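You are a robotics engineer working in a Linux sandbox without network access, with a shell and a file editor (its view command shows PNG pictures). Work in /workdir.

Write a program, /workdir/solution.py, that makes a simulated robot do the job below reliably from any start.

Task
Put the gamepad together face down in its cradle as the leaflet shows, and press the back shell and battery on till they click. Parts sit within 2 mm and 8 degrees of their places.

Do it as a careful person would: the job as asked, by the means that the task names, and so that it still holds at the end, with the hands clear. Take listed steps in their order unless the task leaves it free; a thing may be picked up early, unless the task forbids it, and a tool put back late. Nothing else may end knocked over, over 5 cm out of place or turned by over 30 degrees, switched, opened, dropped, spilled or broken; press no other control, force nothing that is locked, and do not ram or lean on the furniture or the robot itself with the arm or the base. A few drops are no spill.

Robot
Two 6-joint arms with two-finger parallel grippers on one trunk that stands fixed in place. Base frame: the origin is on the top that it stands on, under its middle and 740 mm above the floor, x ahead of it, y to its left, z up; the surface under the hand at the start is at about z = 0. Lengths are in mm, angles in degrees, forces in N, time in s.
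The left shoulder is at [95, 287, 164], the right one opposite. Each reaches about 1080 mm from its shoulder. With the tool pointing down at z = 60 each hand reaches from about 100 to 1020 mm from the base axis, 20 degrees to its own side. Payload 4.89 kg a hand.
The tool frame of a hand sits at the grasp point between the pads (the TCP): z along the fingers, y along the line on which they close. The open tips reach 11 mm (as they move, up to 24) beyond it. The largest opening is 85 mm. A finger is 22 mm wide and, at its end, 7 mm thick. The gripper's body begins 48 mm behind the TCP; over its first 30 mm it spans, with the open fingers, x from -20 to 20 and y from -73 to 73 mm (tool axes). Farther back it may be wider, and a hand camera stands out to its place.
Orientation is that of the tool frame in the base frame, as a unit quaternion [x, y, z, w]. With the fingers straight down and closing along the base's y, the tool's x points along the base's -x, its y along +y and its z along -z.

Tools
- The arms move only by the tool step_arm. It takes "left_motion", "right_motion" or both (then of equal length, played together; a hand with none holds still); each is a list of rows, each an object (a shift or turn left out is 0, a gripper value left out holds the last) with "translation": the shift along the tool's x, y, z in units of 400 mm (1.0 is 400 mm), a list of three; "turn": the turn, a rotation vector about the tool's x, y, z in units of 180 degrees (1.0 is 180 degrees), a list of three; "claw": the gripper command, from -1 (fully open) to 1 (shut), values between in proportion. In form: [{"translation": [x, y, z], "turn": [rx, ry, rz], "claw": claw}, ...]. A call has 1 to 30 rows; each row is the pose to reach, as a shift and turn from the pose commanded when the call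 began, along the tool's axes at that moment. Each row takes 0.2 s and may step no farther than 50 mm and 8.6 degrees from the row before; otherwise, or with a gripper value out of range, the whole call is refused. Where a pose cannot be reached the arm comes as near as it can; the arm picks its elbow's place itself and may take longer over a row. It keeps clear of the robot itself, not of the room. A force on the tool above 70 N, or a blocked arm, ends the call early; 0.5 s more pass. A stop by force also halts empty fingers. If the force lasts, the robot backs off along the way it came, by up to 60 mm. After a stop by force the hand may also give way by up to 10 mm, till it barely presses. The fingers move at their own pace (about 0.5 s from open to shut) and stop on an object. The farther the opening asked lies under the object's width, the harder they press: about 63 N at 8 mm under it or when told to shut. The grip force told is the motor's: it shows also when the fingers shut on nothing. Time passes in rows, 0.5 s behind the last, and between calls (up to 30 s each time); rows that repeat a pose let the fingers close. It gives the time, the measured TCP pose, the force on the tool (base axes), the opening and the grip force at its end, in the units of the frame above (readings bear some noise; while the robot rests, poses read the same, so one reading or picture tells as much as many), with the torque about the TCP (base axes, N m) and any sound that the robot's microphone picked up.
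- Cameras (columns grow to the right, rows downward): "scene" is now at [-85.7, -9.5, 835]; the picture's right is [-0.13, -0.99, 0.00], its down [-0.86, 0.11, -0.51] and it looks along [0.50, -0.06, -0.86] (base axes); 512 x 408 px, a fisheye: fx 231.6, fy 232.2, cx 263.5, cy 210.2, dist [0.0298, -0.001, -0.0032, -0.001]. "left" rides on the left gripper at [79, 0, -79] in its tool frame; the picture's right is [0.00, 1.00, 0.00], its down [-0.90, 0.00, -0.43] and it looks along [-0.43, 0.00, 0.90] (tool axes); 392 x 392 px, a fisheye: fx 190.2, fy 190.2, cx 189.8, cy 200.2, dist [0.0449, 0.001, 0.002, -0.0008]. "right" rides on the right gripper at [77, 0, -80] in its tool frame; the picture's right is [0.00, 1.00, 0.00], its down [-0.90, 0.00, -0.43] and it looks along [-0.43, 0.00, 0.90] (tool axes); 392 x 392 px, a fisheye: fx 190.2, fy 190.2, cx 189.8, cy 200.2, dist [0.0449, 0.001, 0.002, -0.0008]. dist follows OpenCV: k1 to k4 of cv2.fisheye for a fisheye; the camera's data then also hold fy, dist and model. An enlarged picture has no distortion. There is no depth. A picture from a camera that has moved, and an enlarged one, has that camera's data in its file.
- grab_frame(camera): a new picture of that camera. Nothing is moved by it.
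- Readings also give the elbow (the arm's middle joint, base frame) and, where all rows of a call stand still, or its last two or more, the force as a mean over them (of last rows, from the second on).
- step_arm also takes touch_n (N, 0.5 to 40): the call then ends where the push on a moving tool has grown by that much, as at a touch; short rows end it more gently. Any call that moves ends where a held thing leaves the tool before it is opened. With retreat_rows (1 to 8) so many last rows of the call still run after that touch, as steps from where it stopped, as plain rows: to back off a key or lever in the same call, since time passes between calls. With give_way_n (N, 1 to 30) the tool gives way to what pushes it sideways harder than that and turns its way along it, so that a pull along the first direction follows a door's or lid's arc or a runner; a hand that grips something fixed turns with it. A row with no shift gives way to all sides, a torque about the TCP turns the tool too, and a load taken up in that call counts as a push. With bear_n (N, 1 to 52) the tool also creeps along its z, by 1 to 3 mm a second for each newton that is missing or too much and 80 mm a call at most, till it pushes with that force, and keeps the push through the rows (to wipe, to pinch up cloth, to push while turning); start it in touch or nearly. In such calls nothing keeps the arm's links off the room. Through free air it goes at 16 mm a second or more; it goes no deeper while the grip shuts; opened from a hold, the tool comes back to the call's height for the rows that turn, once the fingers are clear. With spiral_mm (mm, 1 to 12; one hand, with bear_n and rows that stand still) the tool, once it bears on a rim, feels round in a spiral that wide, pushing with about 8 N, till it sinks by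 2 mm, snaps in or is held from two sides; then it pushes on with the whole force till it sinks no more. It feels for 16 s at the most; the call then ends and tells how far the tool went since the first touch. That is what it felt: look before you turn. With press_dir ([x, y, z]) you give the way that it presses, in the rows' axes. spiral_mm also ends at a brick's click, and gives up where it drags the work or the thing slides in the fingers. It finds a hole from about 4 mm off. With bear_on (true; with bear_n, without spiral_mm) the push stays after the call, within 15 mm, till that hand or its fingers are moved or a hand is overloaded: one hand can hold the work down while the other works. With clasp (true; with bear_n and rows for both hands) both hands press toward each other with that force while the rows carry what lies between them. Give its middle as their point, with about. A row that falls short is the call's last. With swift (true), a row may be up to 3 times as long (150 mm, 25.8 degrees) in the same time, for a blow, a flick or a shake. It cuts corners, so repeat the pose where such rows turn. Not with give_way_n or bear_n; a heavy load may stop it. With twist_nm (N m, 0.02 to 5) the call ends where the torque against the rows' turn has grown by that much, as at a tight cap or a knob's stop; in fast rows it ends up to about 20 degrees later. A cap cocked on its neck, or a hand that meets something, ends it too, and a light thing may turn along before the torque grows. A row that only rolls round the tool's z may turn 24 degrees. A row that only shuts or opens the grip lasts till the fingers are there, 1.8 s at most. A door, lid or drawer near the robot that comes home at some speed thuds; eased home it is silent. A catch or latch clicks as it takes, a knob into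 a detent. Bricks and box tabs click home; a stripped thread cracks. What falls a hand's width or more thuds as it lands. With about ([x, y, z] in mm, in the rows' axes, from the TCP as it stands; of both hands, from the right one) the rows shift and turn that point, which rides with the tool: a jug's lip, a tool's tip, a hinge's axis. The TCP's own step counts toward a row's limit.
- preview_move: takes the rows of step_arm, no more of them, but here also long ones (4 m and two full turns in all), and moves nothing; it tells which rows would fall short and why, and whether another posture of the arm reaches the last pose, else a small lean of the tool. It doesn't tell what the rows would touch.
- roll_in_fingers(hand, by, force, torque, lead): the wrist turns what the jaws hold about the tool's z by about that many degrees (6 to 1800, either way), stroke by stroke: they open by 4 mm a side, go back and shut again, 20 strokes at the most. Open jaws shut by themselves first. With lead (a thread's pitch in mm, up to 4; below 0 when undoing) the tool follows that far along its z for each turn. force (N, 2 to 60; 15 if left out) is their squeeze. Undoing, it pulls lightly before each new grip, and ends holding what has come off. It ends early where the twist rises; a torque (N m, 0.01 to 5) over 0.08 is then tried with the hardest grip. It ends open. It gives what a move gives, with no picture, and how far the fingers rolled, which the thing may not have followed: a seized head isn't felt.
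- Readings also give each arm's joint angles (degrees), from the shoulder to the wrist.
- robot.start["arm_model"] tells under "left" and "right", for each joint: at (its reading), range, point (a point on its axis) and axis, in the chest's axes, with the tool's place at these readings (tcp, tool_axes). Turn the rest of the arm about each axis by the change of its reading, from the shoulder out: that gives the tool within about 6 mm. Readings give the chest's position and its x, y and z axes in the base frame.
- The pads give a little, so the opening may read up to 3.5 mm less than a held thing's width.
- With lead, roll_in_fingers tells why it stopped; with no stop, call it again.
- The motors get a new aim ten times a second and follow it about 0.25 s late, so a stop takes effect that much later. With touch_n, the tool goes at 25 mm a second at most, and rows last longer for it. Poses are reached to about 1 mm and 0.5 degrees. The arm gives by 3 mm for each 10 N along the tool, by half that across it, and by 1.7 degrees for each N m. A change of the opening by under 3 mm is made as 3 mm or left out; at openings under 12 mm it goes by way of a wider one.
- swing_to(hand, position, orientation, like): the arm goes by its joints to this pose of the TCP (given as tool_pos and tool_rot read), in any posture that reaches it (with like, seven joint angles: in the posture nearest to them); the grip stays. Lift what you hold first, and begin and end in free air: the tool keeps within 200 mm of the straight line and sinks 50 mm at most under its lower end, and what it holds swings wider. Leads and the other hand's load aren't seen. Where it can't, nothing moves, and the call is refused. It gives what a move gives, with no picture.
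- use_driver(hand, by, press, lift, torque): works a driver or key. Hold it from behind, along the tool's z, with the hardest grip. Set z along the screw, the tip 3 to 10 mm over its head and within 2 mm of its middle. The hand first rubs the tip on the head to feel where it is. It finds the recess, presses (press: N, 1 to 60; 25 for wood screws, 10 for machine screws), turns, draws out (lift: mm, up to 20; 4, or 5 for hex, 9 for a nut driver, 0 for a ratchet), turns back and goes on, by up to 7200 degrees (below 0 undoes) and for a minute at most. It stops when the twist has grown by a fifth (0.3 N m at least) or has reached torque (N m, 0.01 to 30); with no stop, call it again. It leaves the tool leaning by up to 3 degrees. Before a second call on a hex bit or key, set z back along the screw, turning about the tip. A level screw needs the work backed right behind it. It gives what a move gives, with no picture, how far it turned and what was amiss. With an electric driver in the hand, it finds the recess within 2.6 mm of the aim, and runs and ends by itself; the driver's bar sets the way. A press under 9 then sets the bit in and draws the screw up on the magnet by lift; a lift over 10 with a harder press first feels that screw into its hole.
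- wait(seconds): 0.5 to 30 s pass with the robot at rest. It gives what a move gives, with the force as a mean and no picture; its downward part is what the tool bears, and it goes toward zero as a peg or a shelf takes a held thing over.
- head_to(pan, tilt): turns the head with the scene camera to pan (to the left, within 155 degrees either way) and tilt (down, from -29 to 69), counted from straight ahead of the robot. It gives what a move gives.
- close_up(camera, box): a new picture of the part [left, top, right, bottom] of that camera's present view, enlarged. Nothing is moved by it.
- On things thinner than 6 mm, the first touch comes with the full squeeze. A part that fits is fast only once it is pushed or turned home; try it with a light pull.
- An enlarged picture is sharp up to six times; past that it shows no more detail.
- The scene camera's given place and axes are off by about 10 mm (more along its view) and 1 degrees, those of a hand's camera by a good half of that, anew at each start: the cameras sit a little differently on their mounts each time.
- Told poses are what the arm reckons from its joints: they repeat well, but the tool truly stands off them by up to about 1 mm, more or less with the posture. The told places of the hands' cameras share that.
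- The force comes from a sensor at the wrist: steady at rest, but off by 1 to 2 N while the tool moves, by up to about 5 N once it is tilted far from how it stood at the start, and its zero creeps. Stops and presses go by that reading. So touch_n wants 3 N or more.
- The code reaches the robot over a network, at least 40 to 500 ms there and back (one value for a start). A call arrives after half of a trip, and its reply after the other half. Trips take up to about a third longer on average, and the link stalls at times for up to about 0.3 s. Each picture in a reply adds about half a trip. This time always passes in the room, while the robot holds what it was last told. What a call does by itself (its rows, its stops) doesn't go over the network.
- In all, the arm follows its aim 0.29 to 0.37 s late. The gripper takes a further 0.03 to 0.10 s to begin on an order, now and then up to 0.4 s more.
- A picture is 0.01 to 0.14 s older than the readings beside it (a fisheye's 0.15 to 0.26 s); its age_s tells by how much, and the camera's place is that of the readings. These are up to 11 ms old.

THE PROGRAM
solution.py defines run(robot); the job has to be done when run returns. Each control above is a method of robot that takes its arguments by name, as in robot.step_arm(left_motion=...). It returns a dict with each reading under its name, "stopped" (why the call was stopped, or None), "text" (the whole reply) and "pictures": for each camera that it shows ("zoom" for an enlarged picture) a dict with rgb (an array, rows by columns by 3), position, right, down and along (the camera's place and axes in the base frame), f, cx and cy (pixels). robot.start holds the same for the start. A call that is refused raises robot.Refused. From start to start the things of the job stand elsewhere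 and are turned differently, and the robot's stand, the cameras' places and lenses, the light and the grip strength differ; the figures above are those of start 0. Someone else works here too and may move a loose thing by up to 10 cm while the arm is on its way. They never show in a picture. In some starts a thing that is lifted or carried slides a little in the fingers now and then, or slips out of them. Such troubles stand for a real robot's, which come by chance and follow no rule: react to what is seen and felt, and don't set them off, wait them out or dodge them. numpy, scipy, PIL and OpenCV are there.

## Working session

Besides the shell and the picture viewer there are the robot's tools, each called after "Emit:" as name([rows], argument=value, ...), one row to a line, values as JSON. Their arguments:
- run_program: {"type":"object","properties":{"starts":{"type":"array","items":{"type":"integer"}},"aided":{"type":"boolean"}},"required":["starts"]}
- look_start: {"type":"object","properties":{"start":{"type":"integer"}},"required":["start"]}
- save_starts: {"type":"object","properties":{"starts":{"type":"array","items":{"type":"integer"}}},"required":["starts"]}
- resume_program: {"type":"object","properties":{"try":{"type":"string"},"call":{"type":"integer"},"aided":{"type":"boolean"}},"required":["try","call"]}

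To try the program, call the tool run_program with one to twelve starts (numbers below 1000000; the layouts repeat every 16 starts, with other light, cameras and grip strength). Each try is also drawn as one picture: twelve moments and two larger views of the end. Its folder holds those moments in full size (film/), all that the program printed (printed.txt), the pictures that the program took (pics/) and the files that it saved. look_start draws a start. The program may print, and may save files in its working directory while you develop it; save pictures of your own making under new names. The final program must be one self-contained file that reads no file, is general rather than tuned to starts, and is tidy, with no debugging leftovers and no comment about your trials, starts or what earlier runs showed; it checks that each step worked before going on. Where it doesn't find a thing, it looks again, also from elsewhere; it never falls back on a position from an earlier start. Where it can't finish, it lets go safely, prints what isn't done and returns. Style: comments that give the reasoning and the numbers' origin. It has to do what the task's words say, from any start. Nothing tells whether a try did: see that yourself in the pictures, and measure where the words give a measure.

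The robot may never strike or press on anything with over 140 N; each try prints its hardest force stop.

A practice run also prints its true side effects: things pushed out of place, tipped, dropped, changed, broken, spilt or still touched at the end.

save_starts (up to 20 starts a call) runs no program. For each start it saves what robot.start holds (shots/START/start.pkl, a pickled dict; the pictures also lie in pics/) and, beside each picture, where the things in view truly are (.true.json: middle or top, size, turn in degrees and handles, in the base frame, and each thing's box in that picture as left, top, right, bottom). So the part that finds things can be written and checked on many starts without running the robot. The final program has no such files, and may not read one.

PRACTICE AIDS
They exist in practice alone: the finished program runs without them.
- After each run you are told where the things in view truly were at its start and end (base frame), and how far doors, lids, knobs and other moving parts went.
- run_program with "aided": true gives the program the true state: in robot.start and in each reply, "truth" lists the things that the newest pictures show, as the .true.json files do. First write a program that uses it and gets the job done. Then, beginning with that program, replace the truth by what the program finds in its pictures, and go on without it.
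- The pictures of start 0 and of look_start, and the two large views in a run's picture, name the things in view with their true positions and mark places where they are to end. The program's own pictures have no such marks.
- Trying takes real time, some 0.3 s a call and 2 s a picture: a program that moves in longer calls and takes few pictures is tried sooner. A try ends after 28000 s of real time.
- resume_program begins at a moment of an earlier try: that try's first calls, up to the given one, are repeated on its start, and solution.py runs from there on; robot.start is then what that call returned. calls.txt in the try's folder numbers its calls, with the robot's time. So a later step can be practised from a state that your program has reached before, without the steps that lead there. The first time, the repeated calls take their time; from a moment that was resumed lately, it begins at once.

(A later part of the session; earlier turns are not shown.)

Emit:
run_program(starts=[0,7,8,9,10,13])

```text
start 0: the program crashed; ended at 1601 s after 1070 calls; force stops 1, the hardest at 70 N; side effects: none; picture: runs/026_start0/film.png
truly, at the start (base frame, mm): gamepad face shell middle [390.0, 195.0, 26.0], turned -90.0 degrees; cross key middle [113.0, -76.0, 6.0], turned -121.0 degrees; orange gamepad button middle [143.0, 59.0, 6.0], turned -53.0 degrees; blue gamepad button middle [137.0, 135.0, 6.0], turned 45.0 degrees; menu key strip middle [275.0, 256.0, 16.0], turned 61.0 degrees; shoulder key middle [216.0, 168.0, 15.0], turned 82.0 degrees; shoulder key middle [350.0, 310.0, 6.0], turned -176.0 degrees; small vibration motor middle [258.0, 160.0, 19.0], turned 19.0 degrees; small vibration motor middle [159.0, 98.0, 9.0],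 turned -62.0 degrees; rubber contact pad middle [228.0, -145.0, 21.0], turned -90.0 degrees; rubber contact pad middle [228.0, -210.0, 21.0], turned -90.0 degrees; gamepad circuit board middle [300.0, -210.0, 23.0], turned -90.0 degrees; gamepad back shell middle [395.0, -210.0, 19.0], turned -90.0 degrees; clip-on battery middle [431.0, -19.0, 17.0], turned -115.0 degrees; gamepad leaflet middle [587.0, -78.0, 133.0], turned -89.0 degrees; fuses case middle [667.0, 342.0, 32.0], turned -92.0 degrees
truly, at the end (base frame, mm): gamepad face shell middle [255.0, -10.0, 33.0], turned -91.0 degrees; cross key middle [261.0, -58.0, 26.0], turned -180.0 degrees; orange gamepad button middle [274.0, 38.0, 26.0], turned 82.0 degrees; green gamepad button middle [262.0, 50.0, 26.0], turned 85.0 degrees; pink gamepad button middle [249.0, 38.0, 26.0], turned 49.0 degrees; blue gamepad button middle [261.0, 25.0, 26.0], turned -140.0 degrees; white gamepad button middle [273.0, -10.0, 26.0], turned -124.0 degrees; menu key strip middle [252.0, -11.0, 27.0], turned -91.0 degrees; shoulder key middle [292.0, 29.0, 30.0], turned -91.0 degrees; shoulder key middle [291.0, -51.0, 30.0], turned 90.0 degrees; small vibration motor middle [229.0, 43.0, 34.0], turned 19.0 degrees; small vibration motor middle [228.0, -64.0, 34.0], turned 59.0 degrees; rubber contact pad middle [228.0, -145.0, 21.0], turned -90.0 degrees; rubber contact pad middle [386.0, -55.0, 12.0], turned 124.0 degrees; gamepad circuit board middle [303.0, -211.0, 23.0], turned -94.0 degrees; gamepad back shell middle [395.0, -210.0, 19.0], turned -90.0 degrees
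-63.55, 32.3] y-169.2 t175.1 support 0.21 inside 0.60 score 0.28
[1799] examine contact pad [241.  33.  12.] -> [236.22, 42.57, 35.61] y-125.9 t170.7 support 0.17 inside 0.39 score 0.22
[1846] examine contact pad [ 227. -143.   12.] -> [224.24, -148.54, 16.57] y179.9 t177.8 support 0.16 inside 0.79 score 0.38
[1856] examine contact pad [ 227. -210.   12.] -> [227.93, -211.62, 19.22] y-92.1 t176.5 support 0.23 inside 0.85 score 0.51
[1863] chose cost 8.8 w 42 lean 57/40 yaw -3/30 refused 0 [-6.9  0.  19.9]
[1866] again [-0.78  0.97  2.95] turn 2.6 tilt 177.7 support 0.60/0.92
[1870] down [-0.18  0.58 -0.57] 0.28 [-0.3  0.1  1.6] None
[1875] closed 39.6 2.3 [-0.4  0.1  1.4]
contact pad: the contact pad is not held as meant
[1891] examine contact pad [ 227. -211.   12.] -> [227.46, -211.82, 17.72] y-179.9 t168.4 support 0.21 inside 0.85 score 0.46
[1897] chose cost 13.1 w 42 lean 12/50 yaw 178/30 refused 0 [ 6.3  0.  21.9]
[1899] again [-2.29 -0.73 -0.72] turn 3.5 tilt 172.0 support 0.25/0.44
[1903] down [-0.03 -0.33 -0.04] 0.21 [-0.4 -0.8  0.2] None
[1907] closed 39.6 2.0 [-0.3 -0.7  0.3]
contact pad: the contact pad is not held as meant
[1921] examine contact pad [ 225. -212.   12.] -> [227.55, -212.58, 18.68] y179.7 t172.6 support 0.22 inside 0.84 score 0.48
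[1928] chose cost 10.2 w 42 lean 44/51 yaw 168/27 refused 0 [ 6.8  0.  21.2]
[1932] again [-6.49  0.75 -0.48] turn 1.1 tilt 173.7 support 0.23/0.63
[1936] down [-0.38 -0.05 -0.17] 0.27 [-0.4 -0.5  0.6] None
[1942] closed 38.7 6.7 [-0.4 -0.1  1.3]
[1961] begin [0.3  0.   0.01] [0. 0. 0.] [-0.1  0.9  0.4]
[1969] lower to -3.0: [ 0.1   0.1  -1.89] [-0.4 -0.7  1. ] stopped in row 16 (right hand): the force on the tool change
[1996] examine contact pad [364. -70.  29.] -> [376.53, -63.14, 14.54] y-93.5 t176.7 support 0.02 inside 0.60 score 0.12
[2029] examine contact pad [385. -55.  12.] -> [385.96, -54.44, 15.08] y-146.0 t179.2 support 0.47 inside 0.96 score 0.85
contact pad: there is no way to grip the contact pad
Traceback (most recent call last):
  File "solution.py", line 1985, in run
    fitter.fit(kind, seat)
    ~~~~~~~~~~^^^^^^^^^^^^
  File "solution.py", line 1966, in fit
    raise Failed('the %s could not be put in' % kind.name)
<run_path>.Failed: the contact pad could not be put in

start 7: the program crashed; ended at 910 s after 558 calls; force stops 0; side effects: none; picture: runs/026_start7/film.png
truly, at the start (base frame, mm): gamepad face shell middle [390.0, 195.0, 26.0], turned -90.0 degrees; orange gamepad button middle [185.0, 315.0, 6.0], turned 135.0 degrees; menu key strip middle [281.0, 128.0, 16.0], turned 136.0 degrees; small vibration motor middle [326.0, 279.0, 19.0], turned 163.0 degrees; rubber contact pad middle [228.0, -145.0, 21.0], turned -90.0 degrees; rubber contact pad middle [228.0, -210.0, 21.0], turned -90.0 degrees; gamepad circuit board middle [300.0, -210.0, 23.0], turned -90.0 degrees; gamepad back shell middle [395.0, -210.0, 19.0], turned -90.0 degrees; clip-on battery middle [383.0, 42.0, 17.0], turned -25.0 degrees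; gamepad leaflet middle [603.0, 12.0, 133.0], turned -85.0 degrees; springs case middle [660.0, 510.0, 32.0], turned -87.0 degrees; gamepad kit board middle [320.0, -10.0, 10.0], turned -90.0 degrees; fuses case middle [667.0, 342.0, 32.0], turned -92.0 degrees; gamepad cradle middle [255.0, -10.0, 20.0], turned -90.0 degrees; duster middle [299.0, 435.0, 23.0], its own corners [[287.0, 523.0, 25.0], [280.0, 437.0, 5.0], [260.0, 379.0, 10.0], [378.0, 436.0, 6.0]], 19% lying open
truly, at the end (base frame, mm): gamepad face shell middle [255.0, -11.0, 33.0], turned -90.0 degrees; cross key middle [260.0, -58.0, 26.0], turned 0.0 degrees; orange gamepad button middle [273.0, 37.0, 26.0], turned -28.0 degrees; green gamepad button middle [261.0, 50.0, 26.0], turned -79.0 degrees; pink gamepad button middle [249.0, 38.0, 26.0], turned -121.0 degrees; blue gamepad button middle [261.0, 25.0, 26.0], turned 29.0 degrees; white gamepad button middle [273.0, -10.0, 26.0], turned -55.0 degrees; menu key strip middle [252.0, -10.0, 27.0], turned 90.0 degrees; shoulder key middle [10.0, 119.0, 5.0], turned 85.0 degrees; shoulder key middle [171.0, 119.0, 6.0], turned 169.0 degrees; small vibration motor middle [326.0, 279.0, 19.0], turned 163.0 degrees; small vibration motor middle [170.0, 54.0, 9.0], turned 120.0 degrees; rubber contact pad middle [228.0, -145.0, 21.0], turned -90.0 degrees; rubber contact pad middle [228.0, -210.0, 21.0], turned -90.0 degrees; gamepad circuit board middle [300.0, -210.0, 23.0], turned -90.0 degrees; gamepad back shell middle [395.0, -210.0, 19.0], turned -90.0 degrees
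 in row 13 (right hand): the force on the tool change
[1264] examine cross key [365. -56.  16.] -> [365.49, -55.66, 8.82] y19.0 t0.1 support 0.42 inside 1.00 score 0.52
[1267] chose cost 4.8 w 29 lean 0/0 yaw 19/-90 refused 0 [-0.   0.  23.3]
[1270] again [-0.14  0.11 -0.03] turn 0.4 tilt 0.0 support 0.38/1.00
[1274] down [-0.12 -0.41 -0.52] 0.18 [-1.4 -1.  -0.4] None
[1279] closed 28.7 19.6 [-0.8 -0.6  0.1]
[1294] held [-0.41  0.35 -0.07] [ 0.  -0.2 -0. ] support 0.58
[1294] gamepad [-0.08 -0.09 -0.1 ] [-0.02 -0.08 -0.45] support 0.49
[1297] begin [ 0.01 -0.24  0.07] [-0.2   0.01 -0.1 ] [-1.1 -0.4  0.5]
[1301] lower to 5.1: [ 0.01 -0.14  4.77] [ 0.3 -0.6 -1. ] None
[1306] gamepad [ 0.11 -0.12  0.11] [ 0.01 -0.08 -0.45] support 0.45
[1306] CHECK cross key [-0.25 -0.31 -0.07] [-5.8  0.2 -0.3] support 0.59 raised 0.61
[1324] press 6.0 [ 0.04698623 -0.29762932 -0.32727949] [-1.8 -2.   5.4] None head pan, tilt: [32.1, 64.6]
[1332] gamepad [-0.02  0.1  -0.09] [ 0.03 -0.08 -0.48] support 0.46
[1332] CHECK cross key [-0.15 -0.28 -0.15] [-5.8  0.3 -0.1] support 0.59 raised 0.61
[1351] press 6.0 [ 0.19193097  1.00466696 -0.06945509] [-0.9 -1.6  5.7] None head pan, tilt: [32.1, 64.6]
[1357] gamepad [0.11 0.14 0.04] [ 0.07 -0.08 -0.48] support 0.45
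[1357] CHECK cross key [-0.02 -0.26 -0.52] [-5.7  0.2 -0.2] support 0.57 raised 0.61
[1378] examine cross key [261. -60.  30.] -> [261.05, -58.59, 19.53] y11.5 t0.4 support 0.67 inside 0.96 score 0.99
cross key: there is no way to grip the cross key
[1418] examine cross key [261. -59.  26.] -> [260.12, -58.49, 18.66] y61.5 t0.5 support 0.60 inside 0.96 score 0.93
cross key: there is no way to grip the cross key
[1455] examine cross key [260. -59.  25.] -> [260.34, -58.57, 18.66] y61.0 t0.2 support 0.64 inside 0.96 score 0.98
cross key: there is no way to grip the cross key
[1496] examine cross key [260. -59.  25.] -> [260.29, -58.56, 18.8] y61.3 t0.2 support 0.69 inside 0.95 score 1.02
cross key: there is no way to grip the cross key
Traceback (most recent call last):
  File "solution.py", line 1985, in run
    fitter.fit(kind, seat)
    ~~~~~~~~~~^^^^^^^^^^^^
  File "solution.py", line 1966, in fit
    raise Failed('the %s could not be put in' % kind.name)
<run_path>.Failed: the cross key could not be put in

start 8: the program crashed; ended at 545 s after 330 calls; force stops 0; side effects: none; picture: runs/026_start8/film.png
truly, at the start (base frame, mm): gamepad face shell middle [406.0, 223.0, 26.0], turned 80.0 degrees; cross key middle [141.0, 188.0, 6.0], turned 174.0 degrees; green gamepad button middle [174.0, 353.0, 6.0], turned -88.0 degrees; menu key strip middle [212.0, 173.0, 16.0], turned 160.0 degrees; shoulder key middle [320.0, 354.0, 5.0], turned 151.0 degrees; shoulder key middle [260.0, 271.0, 15.0], turned -112.0 degrees; small vibration motor middle [273.0, 186.0, 19.0], turned 151.0 degrees; small vibration motor middle [163.0, 243.0, 9.0], turned -174.0 degrees; rubber contact pad middle [228.0, -95.0, 21.0], turned -90.0 degrees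; rubber contact pad middle [228.0, -160.0, 21.0], turned -90.0 degrees; gamepad circuit board middle [300.0, -160.0, 23.0], turned -90.0 degrees; gamepad back shell middle [417.0, -103.0, 19.0], turned 93.0 degrees; clip-on battery middle [413.0, 90.0, 17.0], turned 97.0 degrees; gamepad leaflet middle [589.0, -22.0, 133.0], turned -87.0 degrees; springs case middle [660.0, 560.0, 32.0], turned -87.0 degrees; fuses case middle [667.0, 392.0, 32.0], turned -92.0 degrees
truly, at the end (base frame, mm): gamepad face shell middle [255.0, 40.0, 33.0], turned -90.0 degrees; cross key middle [141.0, 188.0, 6.0], turned 174.0 degrees; orange gamepad button middle [273.0, 88.0, 26.0], turned 34.0 degrees; green gamepad button middle [261.0, 100.0, 26.0], turned 125.0 degrees; pink gamepad button middle [248.0, 88.0, 26.0], turned 21.0 degrees; blue gamepad button middle [261.0, 75.0, 26.0], turned -32.0 degrees; white gamepad button middle [273.0, 40.0, 26.0], turned 35.0 degrees; menu key strip middle [212.0, 173.0, 16.0], turned 160.0 degrees; shoulder key middle [320.0, 354.0, 5.0], turned 151.0 degrees; shoulder key middle [260.0, 271.0, 15.0], turned -112.0 degrees; small vibration motor middle [273.0, 186.0, 19.0], turned 151.0 degrees; small vibration motor middle [163.0, 243.0, 9.0], turned -174.0 degrees; rubber contact pad middle [228.0, -95.0, 21.0], turned -90.0 degrees; rubber contact pad middle [228.0, -160.0, 21.0], turned -90.0 degrees; gamepad circuit board middle [300.0, -160.0, 23.0], turned -90.0 degrees; gamepad back shell middle [417.0, -103.0, 19.0], turned 93.0 degrees
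 gamepad [-0.38 -0.39 -0.18] [ 0.15 -0.13  0.12] support 0.51
[ 540] begin [ 0.29  0.27 -0.28] [-0.19 -0.11 -0.  ] [ 0.5 -0.4 -0.5]
[ 546] lower to 4.6: [0.39 0.17 6.72] [-0.6  0.5  0.7] stopped in row 7 (right hand): the force on the tool changed
[ 602] spiral [-0.91 -2.73  3.72] [-0.1  0.2  0.6] stopped in row 2 (right hand): it sank and bears again, or is held from two sides; the commanded pose is now the measured one
[ 613] gamepad [-0.66  0.09  0.66] [-0.21 -0.11  0.08] support 0.37
[ 613] CHECK pink button [-0.02 -1.54  0.05] [ 0.8 -0.1 -0.3] support 0.56 raised 0.56
[ 639] press 6.0 [ 0.46690468  0.42033312 -0.82039396] [-1.3 -1.2  5.1] None head pan, tilt: [11.3, 68.8]
[ 648] gamepad [ 0.06 -0.94 -0.43] [ 0.1  -0.07 -0.04] support 0.49
[ 648] CHECK pink button [-0.02 -0.11  0.25] [ 0.2 -0.2 -0. ] support 0.55 raised 0.54
[ 648] ===== menu strip t 386.7
[ 708] examine menu strip [ 441. -100.   15.] -> [434.95, -93.21, 8.44] y3.4 t44.1 support 0.26 inside 0.47 score 0.41
[ 733] examine menu strip [441. -11.  15.] -> [438.95, 0.09, 1.38] y-1.9 t79.8 support 0.54 inside 0.64 score 0.60
menu strip: there is no way to grip the menu strip
[ 766] examine menu strip [445.   0.   2.] -> [444.78, 12.83, -4.0] y0.2 t6.4 support 0.65 inside 0.52 score 0.68
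menu strip: there is no way to grip the menu strip
[ 793] examine menu strip [444.  13.   2.] -> [447.23, 29.94, -3.89] y180.0 t17.9 support 0.71 inside 0.51 score 0.76
menu strip: there is no way to grip the menu strip
[ 822] examine menu strip [445.  30.   2.] -> [446.68, 51.46, -3.74] y-180.0 t15.0 support 0.74 inside 0.55 score 0.79
menu strip: there is no way to grip the menu strip
[ 849] examine menu strip [445.  51.   2.] -> [445.92, 60.83, -3.52] y180.0 t11.6 support 0.69 inside 0.49 score 0.70
menu strip: there is no way to grip the menu strip
[ 886] examine menu strip [445.  61.   2.] -> [444.97, 81.15, -2.61] y-180.0 t10.3 support 0.57 inside 0.53 score 0.56
menu strip: there is no way to grip the menu strip
Traceback (most recent call last):
  File "solution.py", line 1985, in run
    fitter.fit(kind, seat)
    ~~~~~~~~~~^^^^^^^^^^^^
  File "solution.py", line 1966, in fit
    raise Failed('the %s could not be put in' % kind.name)
<run_path>.Failed: the menu strip could not be put in

start 9: the program crashed; ended at 796 s after 426 calls; force stops 0; side effects: none; picture: runs/026_start9/film.png
truly, at the start (base frame, mm): gamepad face shell middle [393.0, 176.0, 26.0], turned 89.0 degrees; cross key middle [91.0, 190.0, 6.0], turned -3.0 degrees; orange gamepad button middle [314.0, 236.0, 16.0], turned -147.0 degrees; green gamepad button middle [138.0, -79.0, 6.0], turned 171.0 degrees; pink gamepad button middle [309.0, 274.0, 16.0], turned -122.0 degrees; blue gamepad button middle [159.0, 52.0, 6.0], turned 101.0 degrees; white gamepad button middle [140.0, 132.0, 6.0], turned -53.0 degrees; menu key strip middle [199.0, 303.0, 6.0], turned 24.0 degrees; shoulder key middle [176.0, 176.0, 5.0], turned 91.0 degrees; shoulder key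 middle [214.0, 182.0, 15.0], turned -33.0 degrees; small vibration motor middle [136.0, 90.0, 9.0], turned -141.0 degrees; small vibration motor middle [260.0, 303.0, 9.0], turned 7.0 degrees; rubber contact pad middle [228.0, -145.0, 21.0], turned -90.0 degrees; rubber contact pad middle [228.0, -210.0, 21.0], turned -90.0 degrees; gamepad circuit board middle [300.0, -210.0, 23.0], turned -90.0 degrees; gamepad back shell middle [395.0, -210.0, 19.0], turned -90.0 degrees
truly, at the end (base frame, mm): gamepad face shell middle [255.0, -9.0, 33.0], turned -90.0 degrees; cross key middle [261.0, -57.0, 26.0], turned 90.0 degrees; orange gamepad button middle [274.0, 39.0, 26.0], turned 7.0 degrees; green gamepad button middle [261.0, 51.0, 26.0], turned 146.0 degrees; pink gamepad button middle [249.0, 39.0, 26.0], turned 57.0 degrees; blue gamepad button middle [261.0, 26.0, 26.0], turned -64.0 degrees; white gamepad button middle [273.0, -9.0, 26.0], turned 35.0 degrees; menu key strip middle [252.0, -10.0, 27.0], turned 89.0 degrees; shoulder key middle [176.0, 176.0, 5.0], turned 91.0 degrees; shoulder key middle [214.0, 182.0, 15.0], turned -33.0 degrees; small vibration motor middle [136.0, 90.0, 9.0], turned -141.0 degrees; small vibration motor middle [260.0, 303.0, 9.0], turned 7.0 degrees; rubber contact pad middle [228.0, -145.0, 21.0], turned -90.0 degrees; rubber contact pad middle [228.0, -210.0, 21.0], turned -90.0 degrees; gamepad circuit board middle [300.0, -210.0, 23.0], turned -90.0 degrees; gamepad back shell middle [395.0, -210.0, 19.0], turned -90.0 degrees

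[ 938] chose cost 4.9 w 29 lean 0/0 yaw 179/-90 refused 0 [-0.  -0.  23.3]
[ 941] again [-0.04 -0.25 -0.16] turn 2.2 tilt 0.0 support 0.48/0.98
[ 945] down [ 0.28 -0.05 -0.22] 0.36 [-0.2 -0.2 -0.1] None
[ 947] closed 28.8 15.6 [-0.3 -0.1 -0.1]
[ 966] held [-0.11 -0.33 -0.01] [ 0.  -0.1  0.1] support 0.55
[ 966] gamepad [ 0.1  -0.49 -0.09] [-0.02  0.14  0.08] support 0.50
[ 968] begin [-0.36  0.23 -0.22] [-0.   -0.06  0.07] [ 0.2 -0.1  0.3]
[ 973] lower to 5.3: [-0.26  0.43  5.48] [-0.1  0.1 -0.3] None
[ 978] gamepad [ 0.09  0.11 -0.1 ] [-0.06  0.1   0.06] support 0.45
[ 978] CHECK cross key [ 0.03 -0.37  0.43] [-5.7  0.3 -0.1] support 0.59 raised 0.59
[ 992] press 6.0 [ 0.01573609 -0.24277046 -0.26513827] [-1.1 -1.4  5.5] None head pan, tilt: [37.3, 65.9]
[ 999] gamepad [ 0.11 -0.24 -0.02] [-0.05  0.07  0.11] support 0.47
[ 999] CHECK cross key [ 0.05 -0.38  0.25] [-5.7  0.5 -0.2] support 0.60 raised 0.60
[1010] press 6.0 [-0.32467107 -0.00453099 -0.2538346 ] [-0.6 -1.9  5.7] None head pan, tilt: [37.3, 65.9]
[1016] gamepad [-0.06  0.19 -0.18] [-0.02  0.05  0.08] support 0.47
[1016] CHECK cross key [ 0.09 -0.39  0.12] [-5.8  0.5 -0.2] support 0.60 raised 0.61
[1044] examine cross key [261. -57.  31.] -> [261.48, -57.57, 19.63] y-0.3 t0.3 support 0.55 inside 0.95 score 0.89
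cross key: there is no way to grip the cross key
[1108] examine cross key [261. -58.  26.] -> [261.22, -57.41, 19.51] y58.5 t0.3 support 0.62 inside 0.96 score 0.97
cross key: there is no way to grip the cross key
[1154] examine cross key [261. -57.  26.] -> [261.1, -57.19, 19.45] y37.7 t1.0 support 0.58 inside 0.96 score 0.93
cross key: there is no way to grip the cross key
[1199] examine cross key [261. -57.  26.] -> [261.2, -57.29, 19.34] y58.8 t0.3 support 0.68 inside 0.96 score 1.03
cross key: there is no way to grip the cross key
[1244] examine cross key [261. -57.  26.] -> [261.13, -57.26, 19.36] y-0.4 t0.2 support 0.64 inside 0.96 score 0.99
cross key: there is no way to grip the cross key
Traceback (most recent call last):
  File "solution.py", line 1985, in run
    fitter.fit(kind, seat)
    ~~~~~~~~~~^^^^^^^^^^^^
  File "solution.py", line 1966, in fit
    raise Failed('the %s could not be put in' % kind.name)
<run_path>.Failed: the cross key could not be put in

start 10: the program crashed; ended at 769 s after 411 calls; force stops 0; side effects: none; picture: runs/026_start10/film.png
truly, at the start (base frame, mm): gamepad face shell middle [390.0, 195.0, 26.0], turned -90.0 degrees; cross key middle [49.0, 129.0, 6.0], turned 137.0 degrees; green gamepad button middle [301.0, 240.0, 16.0], turned 36.0 degrees; menu key strip middle [331.0, 298.0, 6.0], turned 175.0 degrees; small vibration motor middle [231.0, 121.0, 19.0], turned 39.0 degrees; small vibration motor middle [265.0, 245.0, 19.0], turned 0.0 degrees; rubber contact pad middle [228.0, -145.0, 21.0], turned -90.0 degrees; rubber contact pad middle [228.0, -210.0, 21.0], turned -90.0 degrees; gamepad circuit board middle [300.0, -210.0, 23.0], turned -90.0 degrees; gamepad back shell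 middle [395.0, -210.0, 19.0], turned -90.0 degrees; clip-on battery middle [405.0, 42.0, 17.0], turned 51.0 degrees; gamepad leaflet middle [588.0, 25.0, 133.0], turned -85.0 degrees; fuses case middle [667.0, 342.0, 32.0], turned -92.0 degrees; springs case middle [660.0, 510.0, 32.0], turned -87.0 degrees; gamepad kit board middle [320.0, -10.0, 10.0], turned -90.0 degrees; gamepad cradle middle [255.0, -10.0, 20.0], turned -90.0 degrees
truly, at the end (base frame, mm): gamepad face shell middle [255.0, -11.0, 33.0], turned -90.0 degrees; cross key middle [262.0, -58.0, 26.0], turned 0.0 degrees; orange gamepad button middle [274.0, 37.0, 26.0], turned -130.0 degrees; green gamepad button middle [261.0, 50.0, 26.0], turned -89.0 degrees; pink gamepad button middle [249.0, 37.0, 26.0], turned -44.0 degrees; blue gamepad button middle [261.0, 25.0, 26.0], turned 97.0 degrees; white gamepad button middle [273.0, -11.0, 26.0], turned -104.0 degrees; menu key strip middle [253.0, -11.0, 27.0], turned 91.0 degrees; shoulder key middle [149.0, 232.0, 5.0], turned -2.0 degrees; shoulder key middle [64.0, 195.0, 5.0], turned -139.0 degrees; small vibration motor middle [231.0, 121.0, 19.0], turned 39.0 degrees; small vibration motor middle [265.0, 245.0, 19.0], turned 0.0 degrees; rubber contact pad middle [228.0, -145.0, 21.0], turned -90.0 degrees; rubber contact pad middle [228.0, -210.0, 21.0], turned -90.0 degrees; gamepad circuit board middle [300.0, -210.0, 23.0], turned -90.0 degrees; gamepad back shell middle [395.0, -210.0, 19.0], turned -90.0 degrees
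re 0.65
[ 891] chose cost 4.9 w 29 lean 0/0 yaw 48/-90 refused 0 [ 0.   0.  23.3]
[ 895] again [ 0.08  0.14 -0.65] turn 0.7 tilt 0.0 support 0.47/0.99
[ 898] down [ 0.05 -0.94 -0.02] 0.57 [ 0.7 -0.5  0.4] None
[ 900] closed 28.8 16.2 [ 0.8 -0.3  0.2]
[ 913] held [-0.55  0.29 -0.04] [ 0.1 -0.1  0.2] support 0.59
[ 913] gamepad [-0.31 -0.35  0.21] [-0.07 -0.15  0.1 ] support 0.47
[ 915] begin [ 0.32 -0.02  0.17] [-0.05 -0.02 -0.23] [ 0.1 -0.4  0. ]
[ 918] lower to 5.4: [0.52 0.08 5.67] [0.4 0.5 0.1] None
[ 923] gamepad [-0.14  0.1  -0.13] [ 0.01 -0.17  0.07] support 0.43
[ 923] CHECK cross key [ 0.19 -0.25 -0.4 ] [-5.8 -0.1 -0.2] support 0.59 raised 0.62
[ 946] press 6.0 [-0.07026161  0.32068441 -0.36616306] [-0.5 -1.4  5.8] None head pan, tilt: [-9.8, 59.2]
[ 956] gamepad [ 0.07 -0.02  0.05] [ 0.06 -0.19  0.09] support 0.44
[ 956] CHECK cross key [ 0.32 -0.24 -0.6 ] [-5.8 -0.  -0.1] support 0.57 raised 0.61
[ 978] press 6.0 [-0.04915807 -0.35188162 -0.37767531] [-0.7 -1.6  6.4] None head pan, tilt: [-9.8, 59.2]
[ 986] gamepad [-0.11  0.17  0.05] [ 0.08 -0.2   0.05] support 0.43
[ 986] CHECK cross key [ 0.36 -0.25 -0.58] [-5.8  0.3 -0.1] support 0.58 raised 0.60
[1007] examine cross key [262. -59.  32.] -> [261.92, -58.66, 19.7] y84.4 t0.5 support 0.48 inside 0.86 score 0.80
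cross key: there is no way to grip the cross key
[1052] examine cross key [262. -59.  26.] -> [261.66, -58.4, 19.73] y71.5 t0.5 support 0.58 inside 0.94 score 0.91
cross key: there is no way to grip the cross key
[1105] examine cross key [262. -58.  26.] -> [261.51, -58.39, 19.56] y72.5 t0.4 support 0.58 inside 0.71 score 0.83
cross key: there is no way to grip the cross key
[1155] examine cross key [262. -58.  26.] -> [261.61, -58.37, 19.71] y36.2 t0.3 support 0.57 inside 0.86 score 0.88
cross key: there is no way to grip the cross key
[1201] examine cross key [262. -58.  26.] -> [261.59, -58.64, 19.69] y19.3 t2.6 support 0.46 inside 0.84 score 0.76
cross key: there is no way to grip the cross key
Traceback (most recent call last):
  File "solution.py", line 1985, in run
    fitter.fit(kind, seat)
    ~~~~~~~~~~^^^^^^^^^^^^
  File "solution.py", line 1966, in fit
    raise Failed('the %s could not be put in' % kind.name)
<run_path>.Failed: the cross key could not be put in

start 13: the program crashed; ended at 1409 s after 720 calls; force stops 0; side effects: none; picture: runs/026_start13/film.png
truly, at the start (base frame, mm): gamepad face shell middle [393.0, 158.0, 26.0], turned -90.0 degrees; cross key middle [240.0, 116.0, 16.0], turned -21.0 degrees; orange gamepad button middle [327.0, 310.0, 6.0], turned 9.0 degrees; pink gamepad button middle [148.0, 9.0, 6.0], turned 99.0 degrees; blue gamepad button middle [162.0, -46.0, 6.0], turned -123.0 degrees; white gamepad button middle [268.0, 315.0, 6.0], turned 6.0 degrees; shoulder key middle [168.0, 312.0, 5.0], turned -88.0 degrees; small vibration motor middle [162.0, 74.0, 9.0], turned 140.0 degrees; small vibration motor middle [176.0, 192.0, 9.0], turned -9.0 degrees; rubber contact pad middle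 [228.0, -145.0, 21.0], turned -90.0 degrees; rubber contact pad middle [228.0, -210.0, 21.0], turned -90.0 degrees; gamepad circuit board middle [300.0, -210.0, 23.0], turned -90.0 degrees; gamepad back shell middle [395.0, -210.0, 19.0], turned -90.0 degrees; clip-on battery middle [414.0, -66.0, 17.0], turned 75.0 degrees; fuses case middle [667.0, 342.0, 32.0], turned -92.0 degrees; gamepad leaflet middle [608.0, -34.0, 133.0], turned -90.0 degrees
truly, at the end (base frame, mm): gamepad face shell middle [255.0, -9.0, 33.0], turned -90.0 degrees; cross key middle [240.0, 116.0, 16.0], turned -21.0 degrees; orange gamepad button middle [274.0, 39.0, 26.0], turned 25.0 degrees; green gamepad button middle [261.0, 51.0, 26.0], turned 75.0 degrees; pink gamepad button middle [249.0, 39.0, 26.0], turned -170.0 degrees; blue gamepad button middle [261.0, 26.0, 26.0], turned 76.0 degrees; white gamepad button middle [273.0, -10.0, 26.0], turned -170.0 degrees; menu key strip middle [252.0, -9.0, 27.0], turned 90.0 degrees; rubber contact pad middle [228.0, -145.0, 21.0], turned -90.0 degrees; rubber contact pad middle [228.0, -210.0, 21.0], turned -90.0 degrees; gamepad circuit board middle [300.0, -210.0, 23.0], turned -90.0 degrees; gamepad back shell middle [395.0, -210.0, 19.0], turned -90.0 degrees; clip-on battery middle [414.0, -66.0, 17.0], turned 75.0 degrees; gamepad leaflet middle [608.0, -34.0, 133.0], turned -90.0 degrees; gamepad kit board middle [320.0, -10.0, 10.0], turned -90.0 degrees; gamepad cradle middle [255.0, -10.0, 20.0], turned -90.0 degrees
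core 0.20
[1465] examine cross key [311.  -6.  23.] -> [306.09, 8.9, 23.27] y81.4 t86.9 support 0.12 inside 0.88 score 0.27
[1502] examine cross key [311. -78.  23.] -> [322.88, -63.25, 27.1] y154.3 t59.7 support 0.07 inside 0.84 score 0.20
[1540] examine cross key [311. -61.  23.] -> [316.56, -58.71, 33.69] y55.2 t97.1 support 0.16 inside 0.95 score 0.32
[1574] examine cross key [258. -60.  17.] -> [261.18, -57.63, 29.15] y-0.6 t179.3 support 0.41 inside 0.29 score 0.51
[1608] examine cross key [439. 277.  23.] -> [426.37, 272.56, 13.71] y111.6 t58.6 support 0.11 inside 0.95 score 0.24
[1641] examine cross key [258.  91.  23.] -> [253.47, 93.07, 30.02] y-162.5 t80.0 support 0.15 inside 0.95 score 0.25
[1677] examine cross key [ 443. -262.   23.] -> [436.78, -276.17, 9.66] y-0.2 t69.9 support 0.13 inside 0.54 score 0.21
[1738] examine cross key [241. 116.  16.] -> [240.69, 115.77, 10.03] y13.5 t0.4 support 0.40 inside 1.00 score 0.40
[1764] examine cross key [195. -63.  23.] -> [194.25, -53.24, 36.5] y145.8 t99.6 support 0.19 inside 0.63 score 0.33
[1801] examine cross key [195. -90.  23.] -> [205.91, -102.65, 11.5] y-166.7 t60.2 support 0.14 inside 0.86 score 0.28
[1839] examine cross key [195.  55.  23.] -> [187.22, 47.63, 24.98] y-64.5 t74.8 support 0.18 inside 0.40 score 0.25
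[1869] examine cross key [179. 172.  13.] -> [173.69, 185.95, 16.63] y50.2 t78.4 support 0.18 inside 0.22 score 0.22
[1896] examine cross key [439. 280.  23.] -> [434.37, 274.07, -1.26] y-3.1 t4.7 support 0.11 inside 0.97 score 0.25
[1933] examine cross key [194.  16.  23.] -> [189.15, 29.13, 20.81] y3.5 t75.5 support 0.18 inside 0.37 score 0.25
[1972] examine cross key [ 439. -285.   23.] -> [435.14, -295.08, -2.05] y2.7 t2.9 support 0.14 inside 0.80 score 0.29
cross key: the cross key is not to be found
Traceback (most recent call last):
  File "solution.py", line 1985, in run
    fitter.fit(kind, seat)
    ~~~~~~~~~~^^^^^^^^^^^^
  File "solution.py", line 1958, in fit
    if self.bring(kind, seat):
       ~~~~~~~~~~^^^^^^^^^^^^
  File "solution.py", line 1940, in bring
    sighting = bench.find(kind, self.last_seen)
  File "solution.py", line 1411, in find
    raise Failed('the %s is not to be found' % kind.name)
<run_path>.Failed: the cross key is not to be found
```

```bash
cd /workdir && awk '/===== shoulder key/{c++} c>=2' runs/026_start0/printed.txt | cut -c1-170 | head -60; grep -h "^[a-z].*: " runs/026_start*/printed.txt | grep -v "no way to grip" | cut -c1-150
```

```text
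[1008] ===== shoulder key t 706.4
[1026] examine shoulder key [349. 310.   6.] -> [349.98, 305.05, 5.9] y159.8 t90.8 support 0.42 inside 0.83 score 0.75
[1033] chose cost 10.1 w 28 lean 39/40 yaw 94/0 refused 0 [ 1.6  0.  28.3]
[1035] again [-0.18  0.64  0.5 ] turn 3.1 tilt 91.6 support 0.68/0.78
[1037] down [ 0.59 -0.2  -0.36] 0.24 [ 0.1 -0.4  1.6] None
[1038] closed 27.9 17.8 [ 0.4 -0.2  1.5]
[1046] begin [ 0.    0.   -0.05] [ 0.04 -0.    0.11] [-0.7  0.2  1.2]
[1050] lower to -3.0: [ 0.3   0.   -0.25] [ 0.4  0.  -0.6] stopped in row 14 (right hand): the force on the tool change
[1065] examine shoulder key [244. 245.  16.] -> [244.94, 244.54, 10.73] y0.4 t1.2 support 0.33 inside 0.89 score 0.69
[1068] chose cost 3.9 w 36 lean 1/0 yaw -180/180 refused 0 [ 0.7  0.  24.2]
[1071] again [-1.19 -0.72 -1.03] turn 0.6 tilt 0.0 support 0.57/0.95
[1074] down [-0.15 -0.28  0.13] 0.29 [ 0.3  0.2 -0.3] None
[1077] closed 36.1 18.1 [ 0.2  0.1 -0.1]
[1085] held [-0.31  0.37  0.02] [-0.1  3.2  0. ] support 0.54
[1085] gamepad [-0.32 -0.87  0.45] [-0.12 -0.16 -0.22] support 0.42
[1087] begin [-0.   -0.2  -0.17] [-0.07 -0.07  0.07] [-0.2  0.3  0.3]
[1091] lower to 2.7: [ 0.1  -0.1   6.43] [-0.5  0.4  0.2] stopped in row 8 (right hand): the force on the tool changed
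[1120] spiral [-1.   -1.    1.23] [-0.2  0.6  0.4] stopped in row 2 (right hand): it sank and bears again, or is held from two sides; the commanded pose is now the measur
[1130] gamepad [ 0.57 -0.26  0.06] [-0.23 -0.07 -0.55] support 0.39
[1130] CHECK shoulder key [-0.2  -0.49  0.39] [ 0.5 -1.3  0.3] support 0.60 raised 0.62
[1130] ===== contact pad t 797.0
[1150] examine contact pad [ 227. -150.   12.] -> [225.66, -147.66, 16.55] y179.5 t173.6 support 0.17 inside 0.82 score 0.41
[1159] examine contact pad [ 227. -210.   12.] -> [228.67, -211.24, 17.81] y-178.4 t173.0 support 0.22 inside 0.83 score 0.47
[1164] chose cost 9.9 w 42 lean 43/41 yaw -9/26 refused 0 [-6.8 -0.  21.2]
[1167] again [-1.36  0.54 -1.8 ] turn 1.8 tilt 174.0 support 0.25/0.91
[1174] down [ 0.44 -0.09 -0.02] 0.22 [-0.5  0.5  1.9] None
[1183] closed 40.0 3.4 [-0.1  0.8  2. ]
contact pad: the contact pad is not held as meant
[1202] examine contact pad [ 228. -211.   12.] -> [227.78, -211.24, 17.67] y179.7 t168.9 support 0.20 inside 0.83 score 0.45
[1245] examine contact pad [ 228. -148.   12.] -> [224.43, -148.44, 16.75] y179.9 t177.9 support 0.16 inside 0.81 score 0.39
[1258] examine contact pad [ 221. -210.   12.] -> [225.3, -213.41, 15.93] y-156.3 t173.2 support 0.14 inside 0.81 score 0.35
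[1271] examine contact pad [ 415. -153.   12.] -> [419.57, -155.07, 12.32] y177.6 t172.0 support 0.06 inside 0.95 score 0.16
[1312] examine contact pad [ 228. -148.   12.] -> [225.19, -147.0, 17.16] y178.5 t175.1 support 0.17 inside 0.81 score 0.40
[1327] examine contact pad [ 225. -213.   12.] -> [225.38, -212.47, 17.16] y-157.4 t172.0 support 0.14 inside 0.82 score 0.36
[1340] examine contact pad [238.  47.  12.] -> [236.48, 39.8, 38.26] y-116.5 t164.9 support 0.17 inside 0.38 score 0.22
[1358] examine contact pad [245. -70.  12.] -> [235.14, -64.37, 35.63] y88.1 t20.9 support 0.11 inside 0.62 score 0.22
[1373] examine contact pad [ 177. -107.    2.] -> [170.35, -108.79, 9.95] y176.2 t152.8 support 0.06 inside 0.97 score 0.18
[1414] examine contact pad [ 223. -145.   12.] -> [225.19, -147.12, 17.47] y178.8 t175.2 support 0.16 inside 0.82 score 0.40
[1423] examine contact pad [ 226. -211.   12.] -> [227.12, -212.11, 18.37] y-142.3 t173.8 support 0.20 inside 0.84 score 0.44
[1434] examine contact pad [250.  49.  12.] -> [236.46, 40.39, 34.58] y-109.1 t170.0 support 0.18 inside 0.39 score 0.21
[1450] examine contact pad [227. -64.  12.] -> [234.77, -65.89, 23.53] y-126.9 t144.9 support 0.37 inside 0.66 score 0.49
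contact pad: there is no way to grip the contact pad
[1471] examine contact pad [234. -67.  22.] -> [236.38, -63.87, 36.33] y-99.4 t173.4 support 0.16 inside 0.59 score 0.24
[1535] examine contact pad [ 227. -142.   12.] -> [224.59, -143.91, 17.13] y-91.9 t176.0 support 0.16 inside 0.78 score 0.38
[1549] examine contact pad [ 223. -209.   12.] -> [226.41, -213.3, 16.17] y-96.3 t177.6 support 0.15 inside 0.83 score 0.35
[1568] examine contact pad [-65. 170.   2.] -> [-65.19, 159.66, -0.46] y37.4 t4.0 support 0.04 inside 0.52 score 0.11
[1608] examine contact pad [ 228. -149.   12.] -> [225.08, -147.73, 17.56] y180.0 t178.5 support 0.17 inside 0.82 score 0.41
[1618] examine contact pad [ 224. -214.   12.] -> [228.62, -211.26, 18.33] y179.2 t173.3 support 0.19 inside 0.83 score 0.44
[1633] examine contact pad [-64. 131.   2.] -> [-66.39, 117.58, 2.61] y-179.2 t175.3 support 0.06 inside 0.44 score 0.10
[1646] examine contact pad [238.  47.  12.] -> [235.88, 44.08, 27.79] y57.6 t3.7 support 0.17 inside 0.44 score 0.22
[1660] examine contact pad [245.  33.  12.] -> [236.45, 41.46, 36.97] y-118.1 t169.8 support 0.17 inside 0.39 score 0.22
[1706] examine contact pad [ 227. -152.   12.] -> [224.68, -146.95, 16.6] y-92.6 t175.5 support 0.15 inside 0.80 score 0.37
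[1715] examine contact pad [ 226. -210.   12.] -> [226.69, -214.74, 16.34] y178.1 t173.5 support 0.15 inside 0.81 score 0.38
[1724] examine contact pad [ 302. -235.   12.] -> [296.62, -243.5, 15.3] y-179.8 t177.3 support 0.09 inside 0.17 score 0.13
[1733] examine contact pad [ 414. -155.   12.] -> [420.27, -154.81, 8.68] y79.0 t7.4 support 0.04 inside 0.94 score 0.15
[1748] examine contact pad [266.  57.  12.] -> [263.01, 45.4, 19.19] y-177.4 t159.9 support 0.42 inside 0.37 score 0.37
[1763] examine contact pad [266.  10.  12.] -> [263.72, -0.93, 32.53] y-132.3 t161.7 support 0.09 inside 0.82 score 0.17
[1781] examine contact pad [237. -77.  12.] -> [236.35, -63.55, 32.3] y-169.2 t175.1 support 0.21 inside 0.60 score 0.28
[1799] examine contact pad [241.  33.  12.] -> [236.22, 42.57, 35.61] y-125.9 t170.7 support 0.17 inside 0.39 score 0.22
[1846] examine contact pad [ 227. -143.   12.] -> [224.24, -148.54, 16.57] y179.9 t177.8 support 0.16 inside 0.79 score 0.38
motor: the fingers met something beside the motor
contact pad: the contact pad is not held as meant
contact pad: the contact pad is not held as meant
contact pad: the contact pad is not held as meant
menu strip: the menu strip is not held as meant
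blue button: the blue button is no longer where it was seen
cross key: the cross key is not to be found
cross key: the cross key does not go in
orange button: the orange button is no longer where it was seen
```

```bash
cd /workdir && grep -B6 -A10 "^motor: the fingers" runs/026_start0/printed.txt | cut -c1-200; echo; grep -B6 -A3 -h "^menu strip: the menu strip is not held\|^blue button: \|^orange button: " runs/026_start*/printed.txt | cut -c1-150; grep -B16 -h "^cross key: the cross key does not" runs/026_start7/printed.txt | cut -c1-150; grep -h "spiral\|70 N\|above" runs/026_start*/printed.txt | cut -c1-100
```

```text
[ 809] CHECK motor [0.15 0.1  0.09] [ 0.8 -1.1 -0.1] support 0.61 raised 0.61
[ 809] ===== motor t 547.1
[ 819] examine motor [ 302. -247.   18.] -> [303.04, -236.92, 19.52] y-108.9 t86.8 support 0.19 inside 0.74 score 0.48
[ 824] chose cost 11.6 w 15 lean 57/30 yaw -88/0 refused 0 [-1.   0.  23.3]
[ 830] again [ 0.1  -0.36 -2.2 ] turn 1.0 tilt 87.8 support 0.21/0.72
[ 835] down [ -0.27   0.07 -16.22] 0.23 [ 1.1 -1.7  2.6] stopped in row 9 (right hand): the force on the tool changed by as much as was asked; the commanded pose now lies on the row's line, as far alo
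motor: the fingers met something beside the motor
[ 846] examine motor [ 303. -246.   20.] -> [304.02, -256.6, 19.95] y-51.5 t91.8 support 0.17 inside 0.72 score 0.45
[ 932] examine motor [98. 88.  9.] -> [97.53, 88.28, 0.33] y1.8 t0.4 support 0.33 inside 0.76 score 0.63
[ 940] chose cost 2.1 w 15 lean 0/0 yaw 15/135 refused 0 [ 0.   0.  23.8]
[ 942] again [ 0.36  0.33 -0.63] turn 0.2 tilt 0.0 support 0.61/0.75
[ 946] down [ 0.05 -0.21  0.12] 0.30 [-0.3  0.   1. ] None
[ 947] closed 14.7 18.1 [-0.5 -0.4  0.7]
[ 961] held [-0.62  0.36 -0.05] [ 0.   0.3 -0. ] support 0.62
[ 961] gamepad [ 0.04 -0.67 -0.47] [-0.18 -0.03 -0.1 ] support 0.41
[ 963] begin [-0.02  0.07  0.15] [-0.05  0.2   0.  ] [-0.9 -0.1  0.1]
[ 967] lower to 0.5: [-0.02 -0.13  0.35] [0.8 0.  0.3] None

[ 648] down [-0.19  0.27  0.1 ] 0.22 [ 0.6 -0.8  0.4] None
[ 649] closed 32.0 16.1 [ 0.5 -0.7  0.3]
[ 660] held [-0.78 -0.   -0.38] [  0.  -25.8   0. ] support 0.69
[ 660] gamepad [-0.11 -0.55 -0.26] [-0.07 -0.15  0.13] support 0.52
[ 663] begin [-0.2  -0.02  0.33] [ 0.05 -0.05 -0.21] [ 0.2 -2.2 -1.1]
[ 670] lower to 4.6: [0.5  0.08 7.73] [0.6 0.3 0.6] stopped in row 8 (right hand): the force on the tool changed
menu strip: the menu strip is not held as meant
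[ 699] examine menu strip [253.  -9.  34.] -> [245.95, -9.69, 28.88] y-0.7 t59.3 support 0.39 inside 0.96 score 0.69
[ 712] chose cost 6.3 w 32 lean 9/40 yaw -1/60 refused 0 [ 3.1  0.  27.9]
[ 716] again [ 0.07 -0.15  0.13] turn 0.2 tilt 59.4 support 0.54/0.98
--
[ 435] gamepad [ 0.32  0.1  -0.11] [-0.1   0.16 -0.21] support 0.49
[ 435] CHECK orange button [-0.03  0.11 -0.28] [-0.4  0.5  0.7] support 0.66 raised 0.63
[ 435] ===== blue button t 288.6
[ 448] examine blue button [162. -47.   6.] -> [162.07, -46.06, 0.25] y13.8 t0.3 support 0.50 inside 0.95 score 0.88
[ 454] chose cost 4.2 w 14 lean 0/0 yaw -165/-0 refused 0 [-7.5 -0.  25.8]
[ 458] again [-2.54  1.57 -0.75] turn 0.1 tilt 0.0 support 0.10/0.00
blue button: the blue button is no longer where it was seen
[ 470] examine blue button [162. -46.   7.] -> [175.27, -34.16, 3.2] y177.1 t81.6 support 0.16 inside 0.00 score 0.16
[ 520] examine blue button [117. -22.   6.] -> [116.01, -21.54, 0.58] y12.8 t0.3 support 0.46 inside 0.94 score 0.83
[ 526] chose cost 4.2 w 14 lean 0/0 yaw 165/-0 refused 0 [-7.5  0.  25.8]
--
[ 409] gamepad [ 0.5  -0.23  0.05] [-0.03  0.19  0.08] support 0.50
[ 409] CHECK white button [-0.17  0.04 -0.19] [-0.2 -0.3  0. ] support 0.72 raised 0.72
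[ 409] ===== orange button t 259.8
[ 421] examine orange button [314. 236.  16.] -> [314.2, 236.46, 9.46] y14.9 t0.5 support 0.46 inside 0.63 score 0.71
[ 428] chose cost 3.7 w 14 lean 0/0 yaw 90/-75 refused 0 [ 5.   0.  27.3]
[ 432] again [ 3.5   3.5  -0.06] turn 0.0 tilt 0.0 support 0.00/0.00
orange button: the orange button is no longer where it was seen
[ 444] examine orange button [314. 236.  16.] -> [314.38, 258.16, 12.02] y-60.6 t79.7 support 0.03 inside 0.00 score 0.03
[ 489] examine orange button [244. 263.  16.] -> [244.08, 261.36, 9.67] y-1.3 t0.2 support 0.59 inside 0.89 score 0.94
[ 497] chose cost 3.7 w 14 lean 0/0 yaw 120/-75 refused 0 [ 5.   0.  27.3]
[ 946] gamepad [-0.07 -0.13  0.03] [-0.04 -0.04 -0.16] support 0.50
[ 948] begin [-0.29  0.48  0.36] [ 0.16 -0.26  0.12] [-1.2 -0.9 -0.8]
[ 952] lower to 3.2: [-0.09  0.48  8.16] [ 0.3 -0.1  0.4] stopped in row 5 (right hand): the force on the tool changed
[1015] spiral [-1.39 -0.02  8.26] [-0.4 -0.9  2.9] None
[1020] held [-0.26 -0.03 -0.01] [ 0.3 -0.1 -0.3] support 0.44
[1020] gamepad [-0.37 -0.43  0.21] [-0.05 -0.04 -0.36] support 0.47
[1021] begin [-0.05  0.51 -0.18] [-0.09  0.33  0.18] [-0.1 -0.9 -0.3]
[1024] lower to 3.9: [0.05 0.51 7.72] [-0.3  0.2  0.4] stopped in row 7 (right hand): the force on the tool changed
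[1108] spiral [-1.65  0.21  7.62] [ 0.5 -1.6  3.3] None
[1115] held [0.22 0.07 0.05] [0.  0.2 0.2] support 0.44
[1115] gamepad [-0.34 -0.09  0.04] [-0.01 -0.06 -0.37] support 0.47
[1117] begin [0.3  0.24 0.09] [ 0.18 -0.16 -0.01] [-1.5 -1.4 -0.9]
[1123] lower to 3.8: [0.2  0.24 7.69] [0.7 0.4 0.3] stopped in row 7 (right hand): the force on the tool changed
[1220] spiral [ 0.8  -0.56  7.79] [0.8 1.2 2.3] None
[1231] held [-0.4   0.02 -0.04] [-0.1 -0.2  0.4] support 0.44
[1231] gamepad [-0.29 -0.2  -0.12] [-0.02 -0.07 -0.38] support 0.44
cross key: the cross key does not go in
[ 697] spiral [0.58 0.89 2.04] [-0.4 -0.1  0.2] stopped in row 2 (right hand): it sank and bears aga
[1120] spiral [-1.   -1.    1.23] [-0.2  0.6  0.4] stopped in row 2 (right hand): it sank and bears 
[ 826] spiral [ 0.77 -1.82 -0.08] [-0.2  0.8  0.1] stopped in row 2 (right hand): it sank and bears 
[ 846] spiral [-0.79  0.44  1.55] [-0.3 -1.   0.4] stopped in row 2 (right hand): it sank and bears 
[1015] spiral [-1.39 -0.02  8.26] [-0.4 -0.9  2.9] None
[1108] spiral [-1.65  0.21  7.62] [ 0.5 -1.6  3.3] None
[1220] spiral [ 0.8  -0.56  7.79] [0.8 1.2 2.3] None
[ 602] spiral [-0.91 -2.73  3.72] [-0.1  0.2  0.6] stopped in row 2 (right hand): it sank and bears 
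[ 243] spiral [0.28 0.27 0.59] [0.  0.4 0. ] stopped in row 2 (right hand): it sank and bears again,
[ 620] spiral [ 0.56 -0.02  1.43] [0.4 0.5 1. ] stopped in row 2 (right hand): it sank and bears aga
[ 890] spiral [ 0.04 -0.38  0.42] [ 0.7 -0.8  0.7] stopped in row 2 (right hand): it sank and bears 
```

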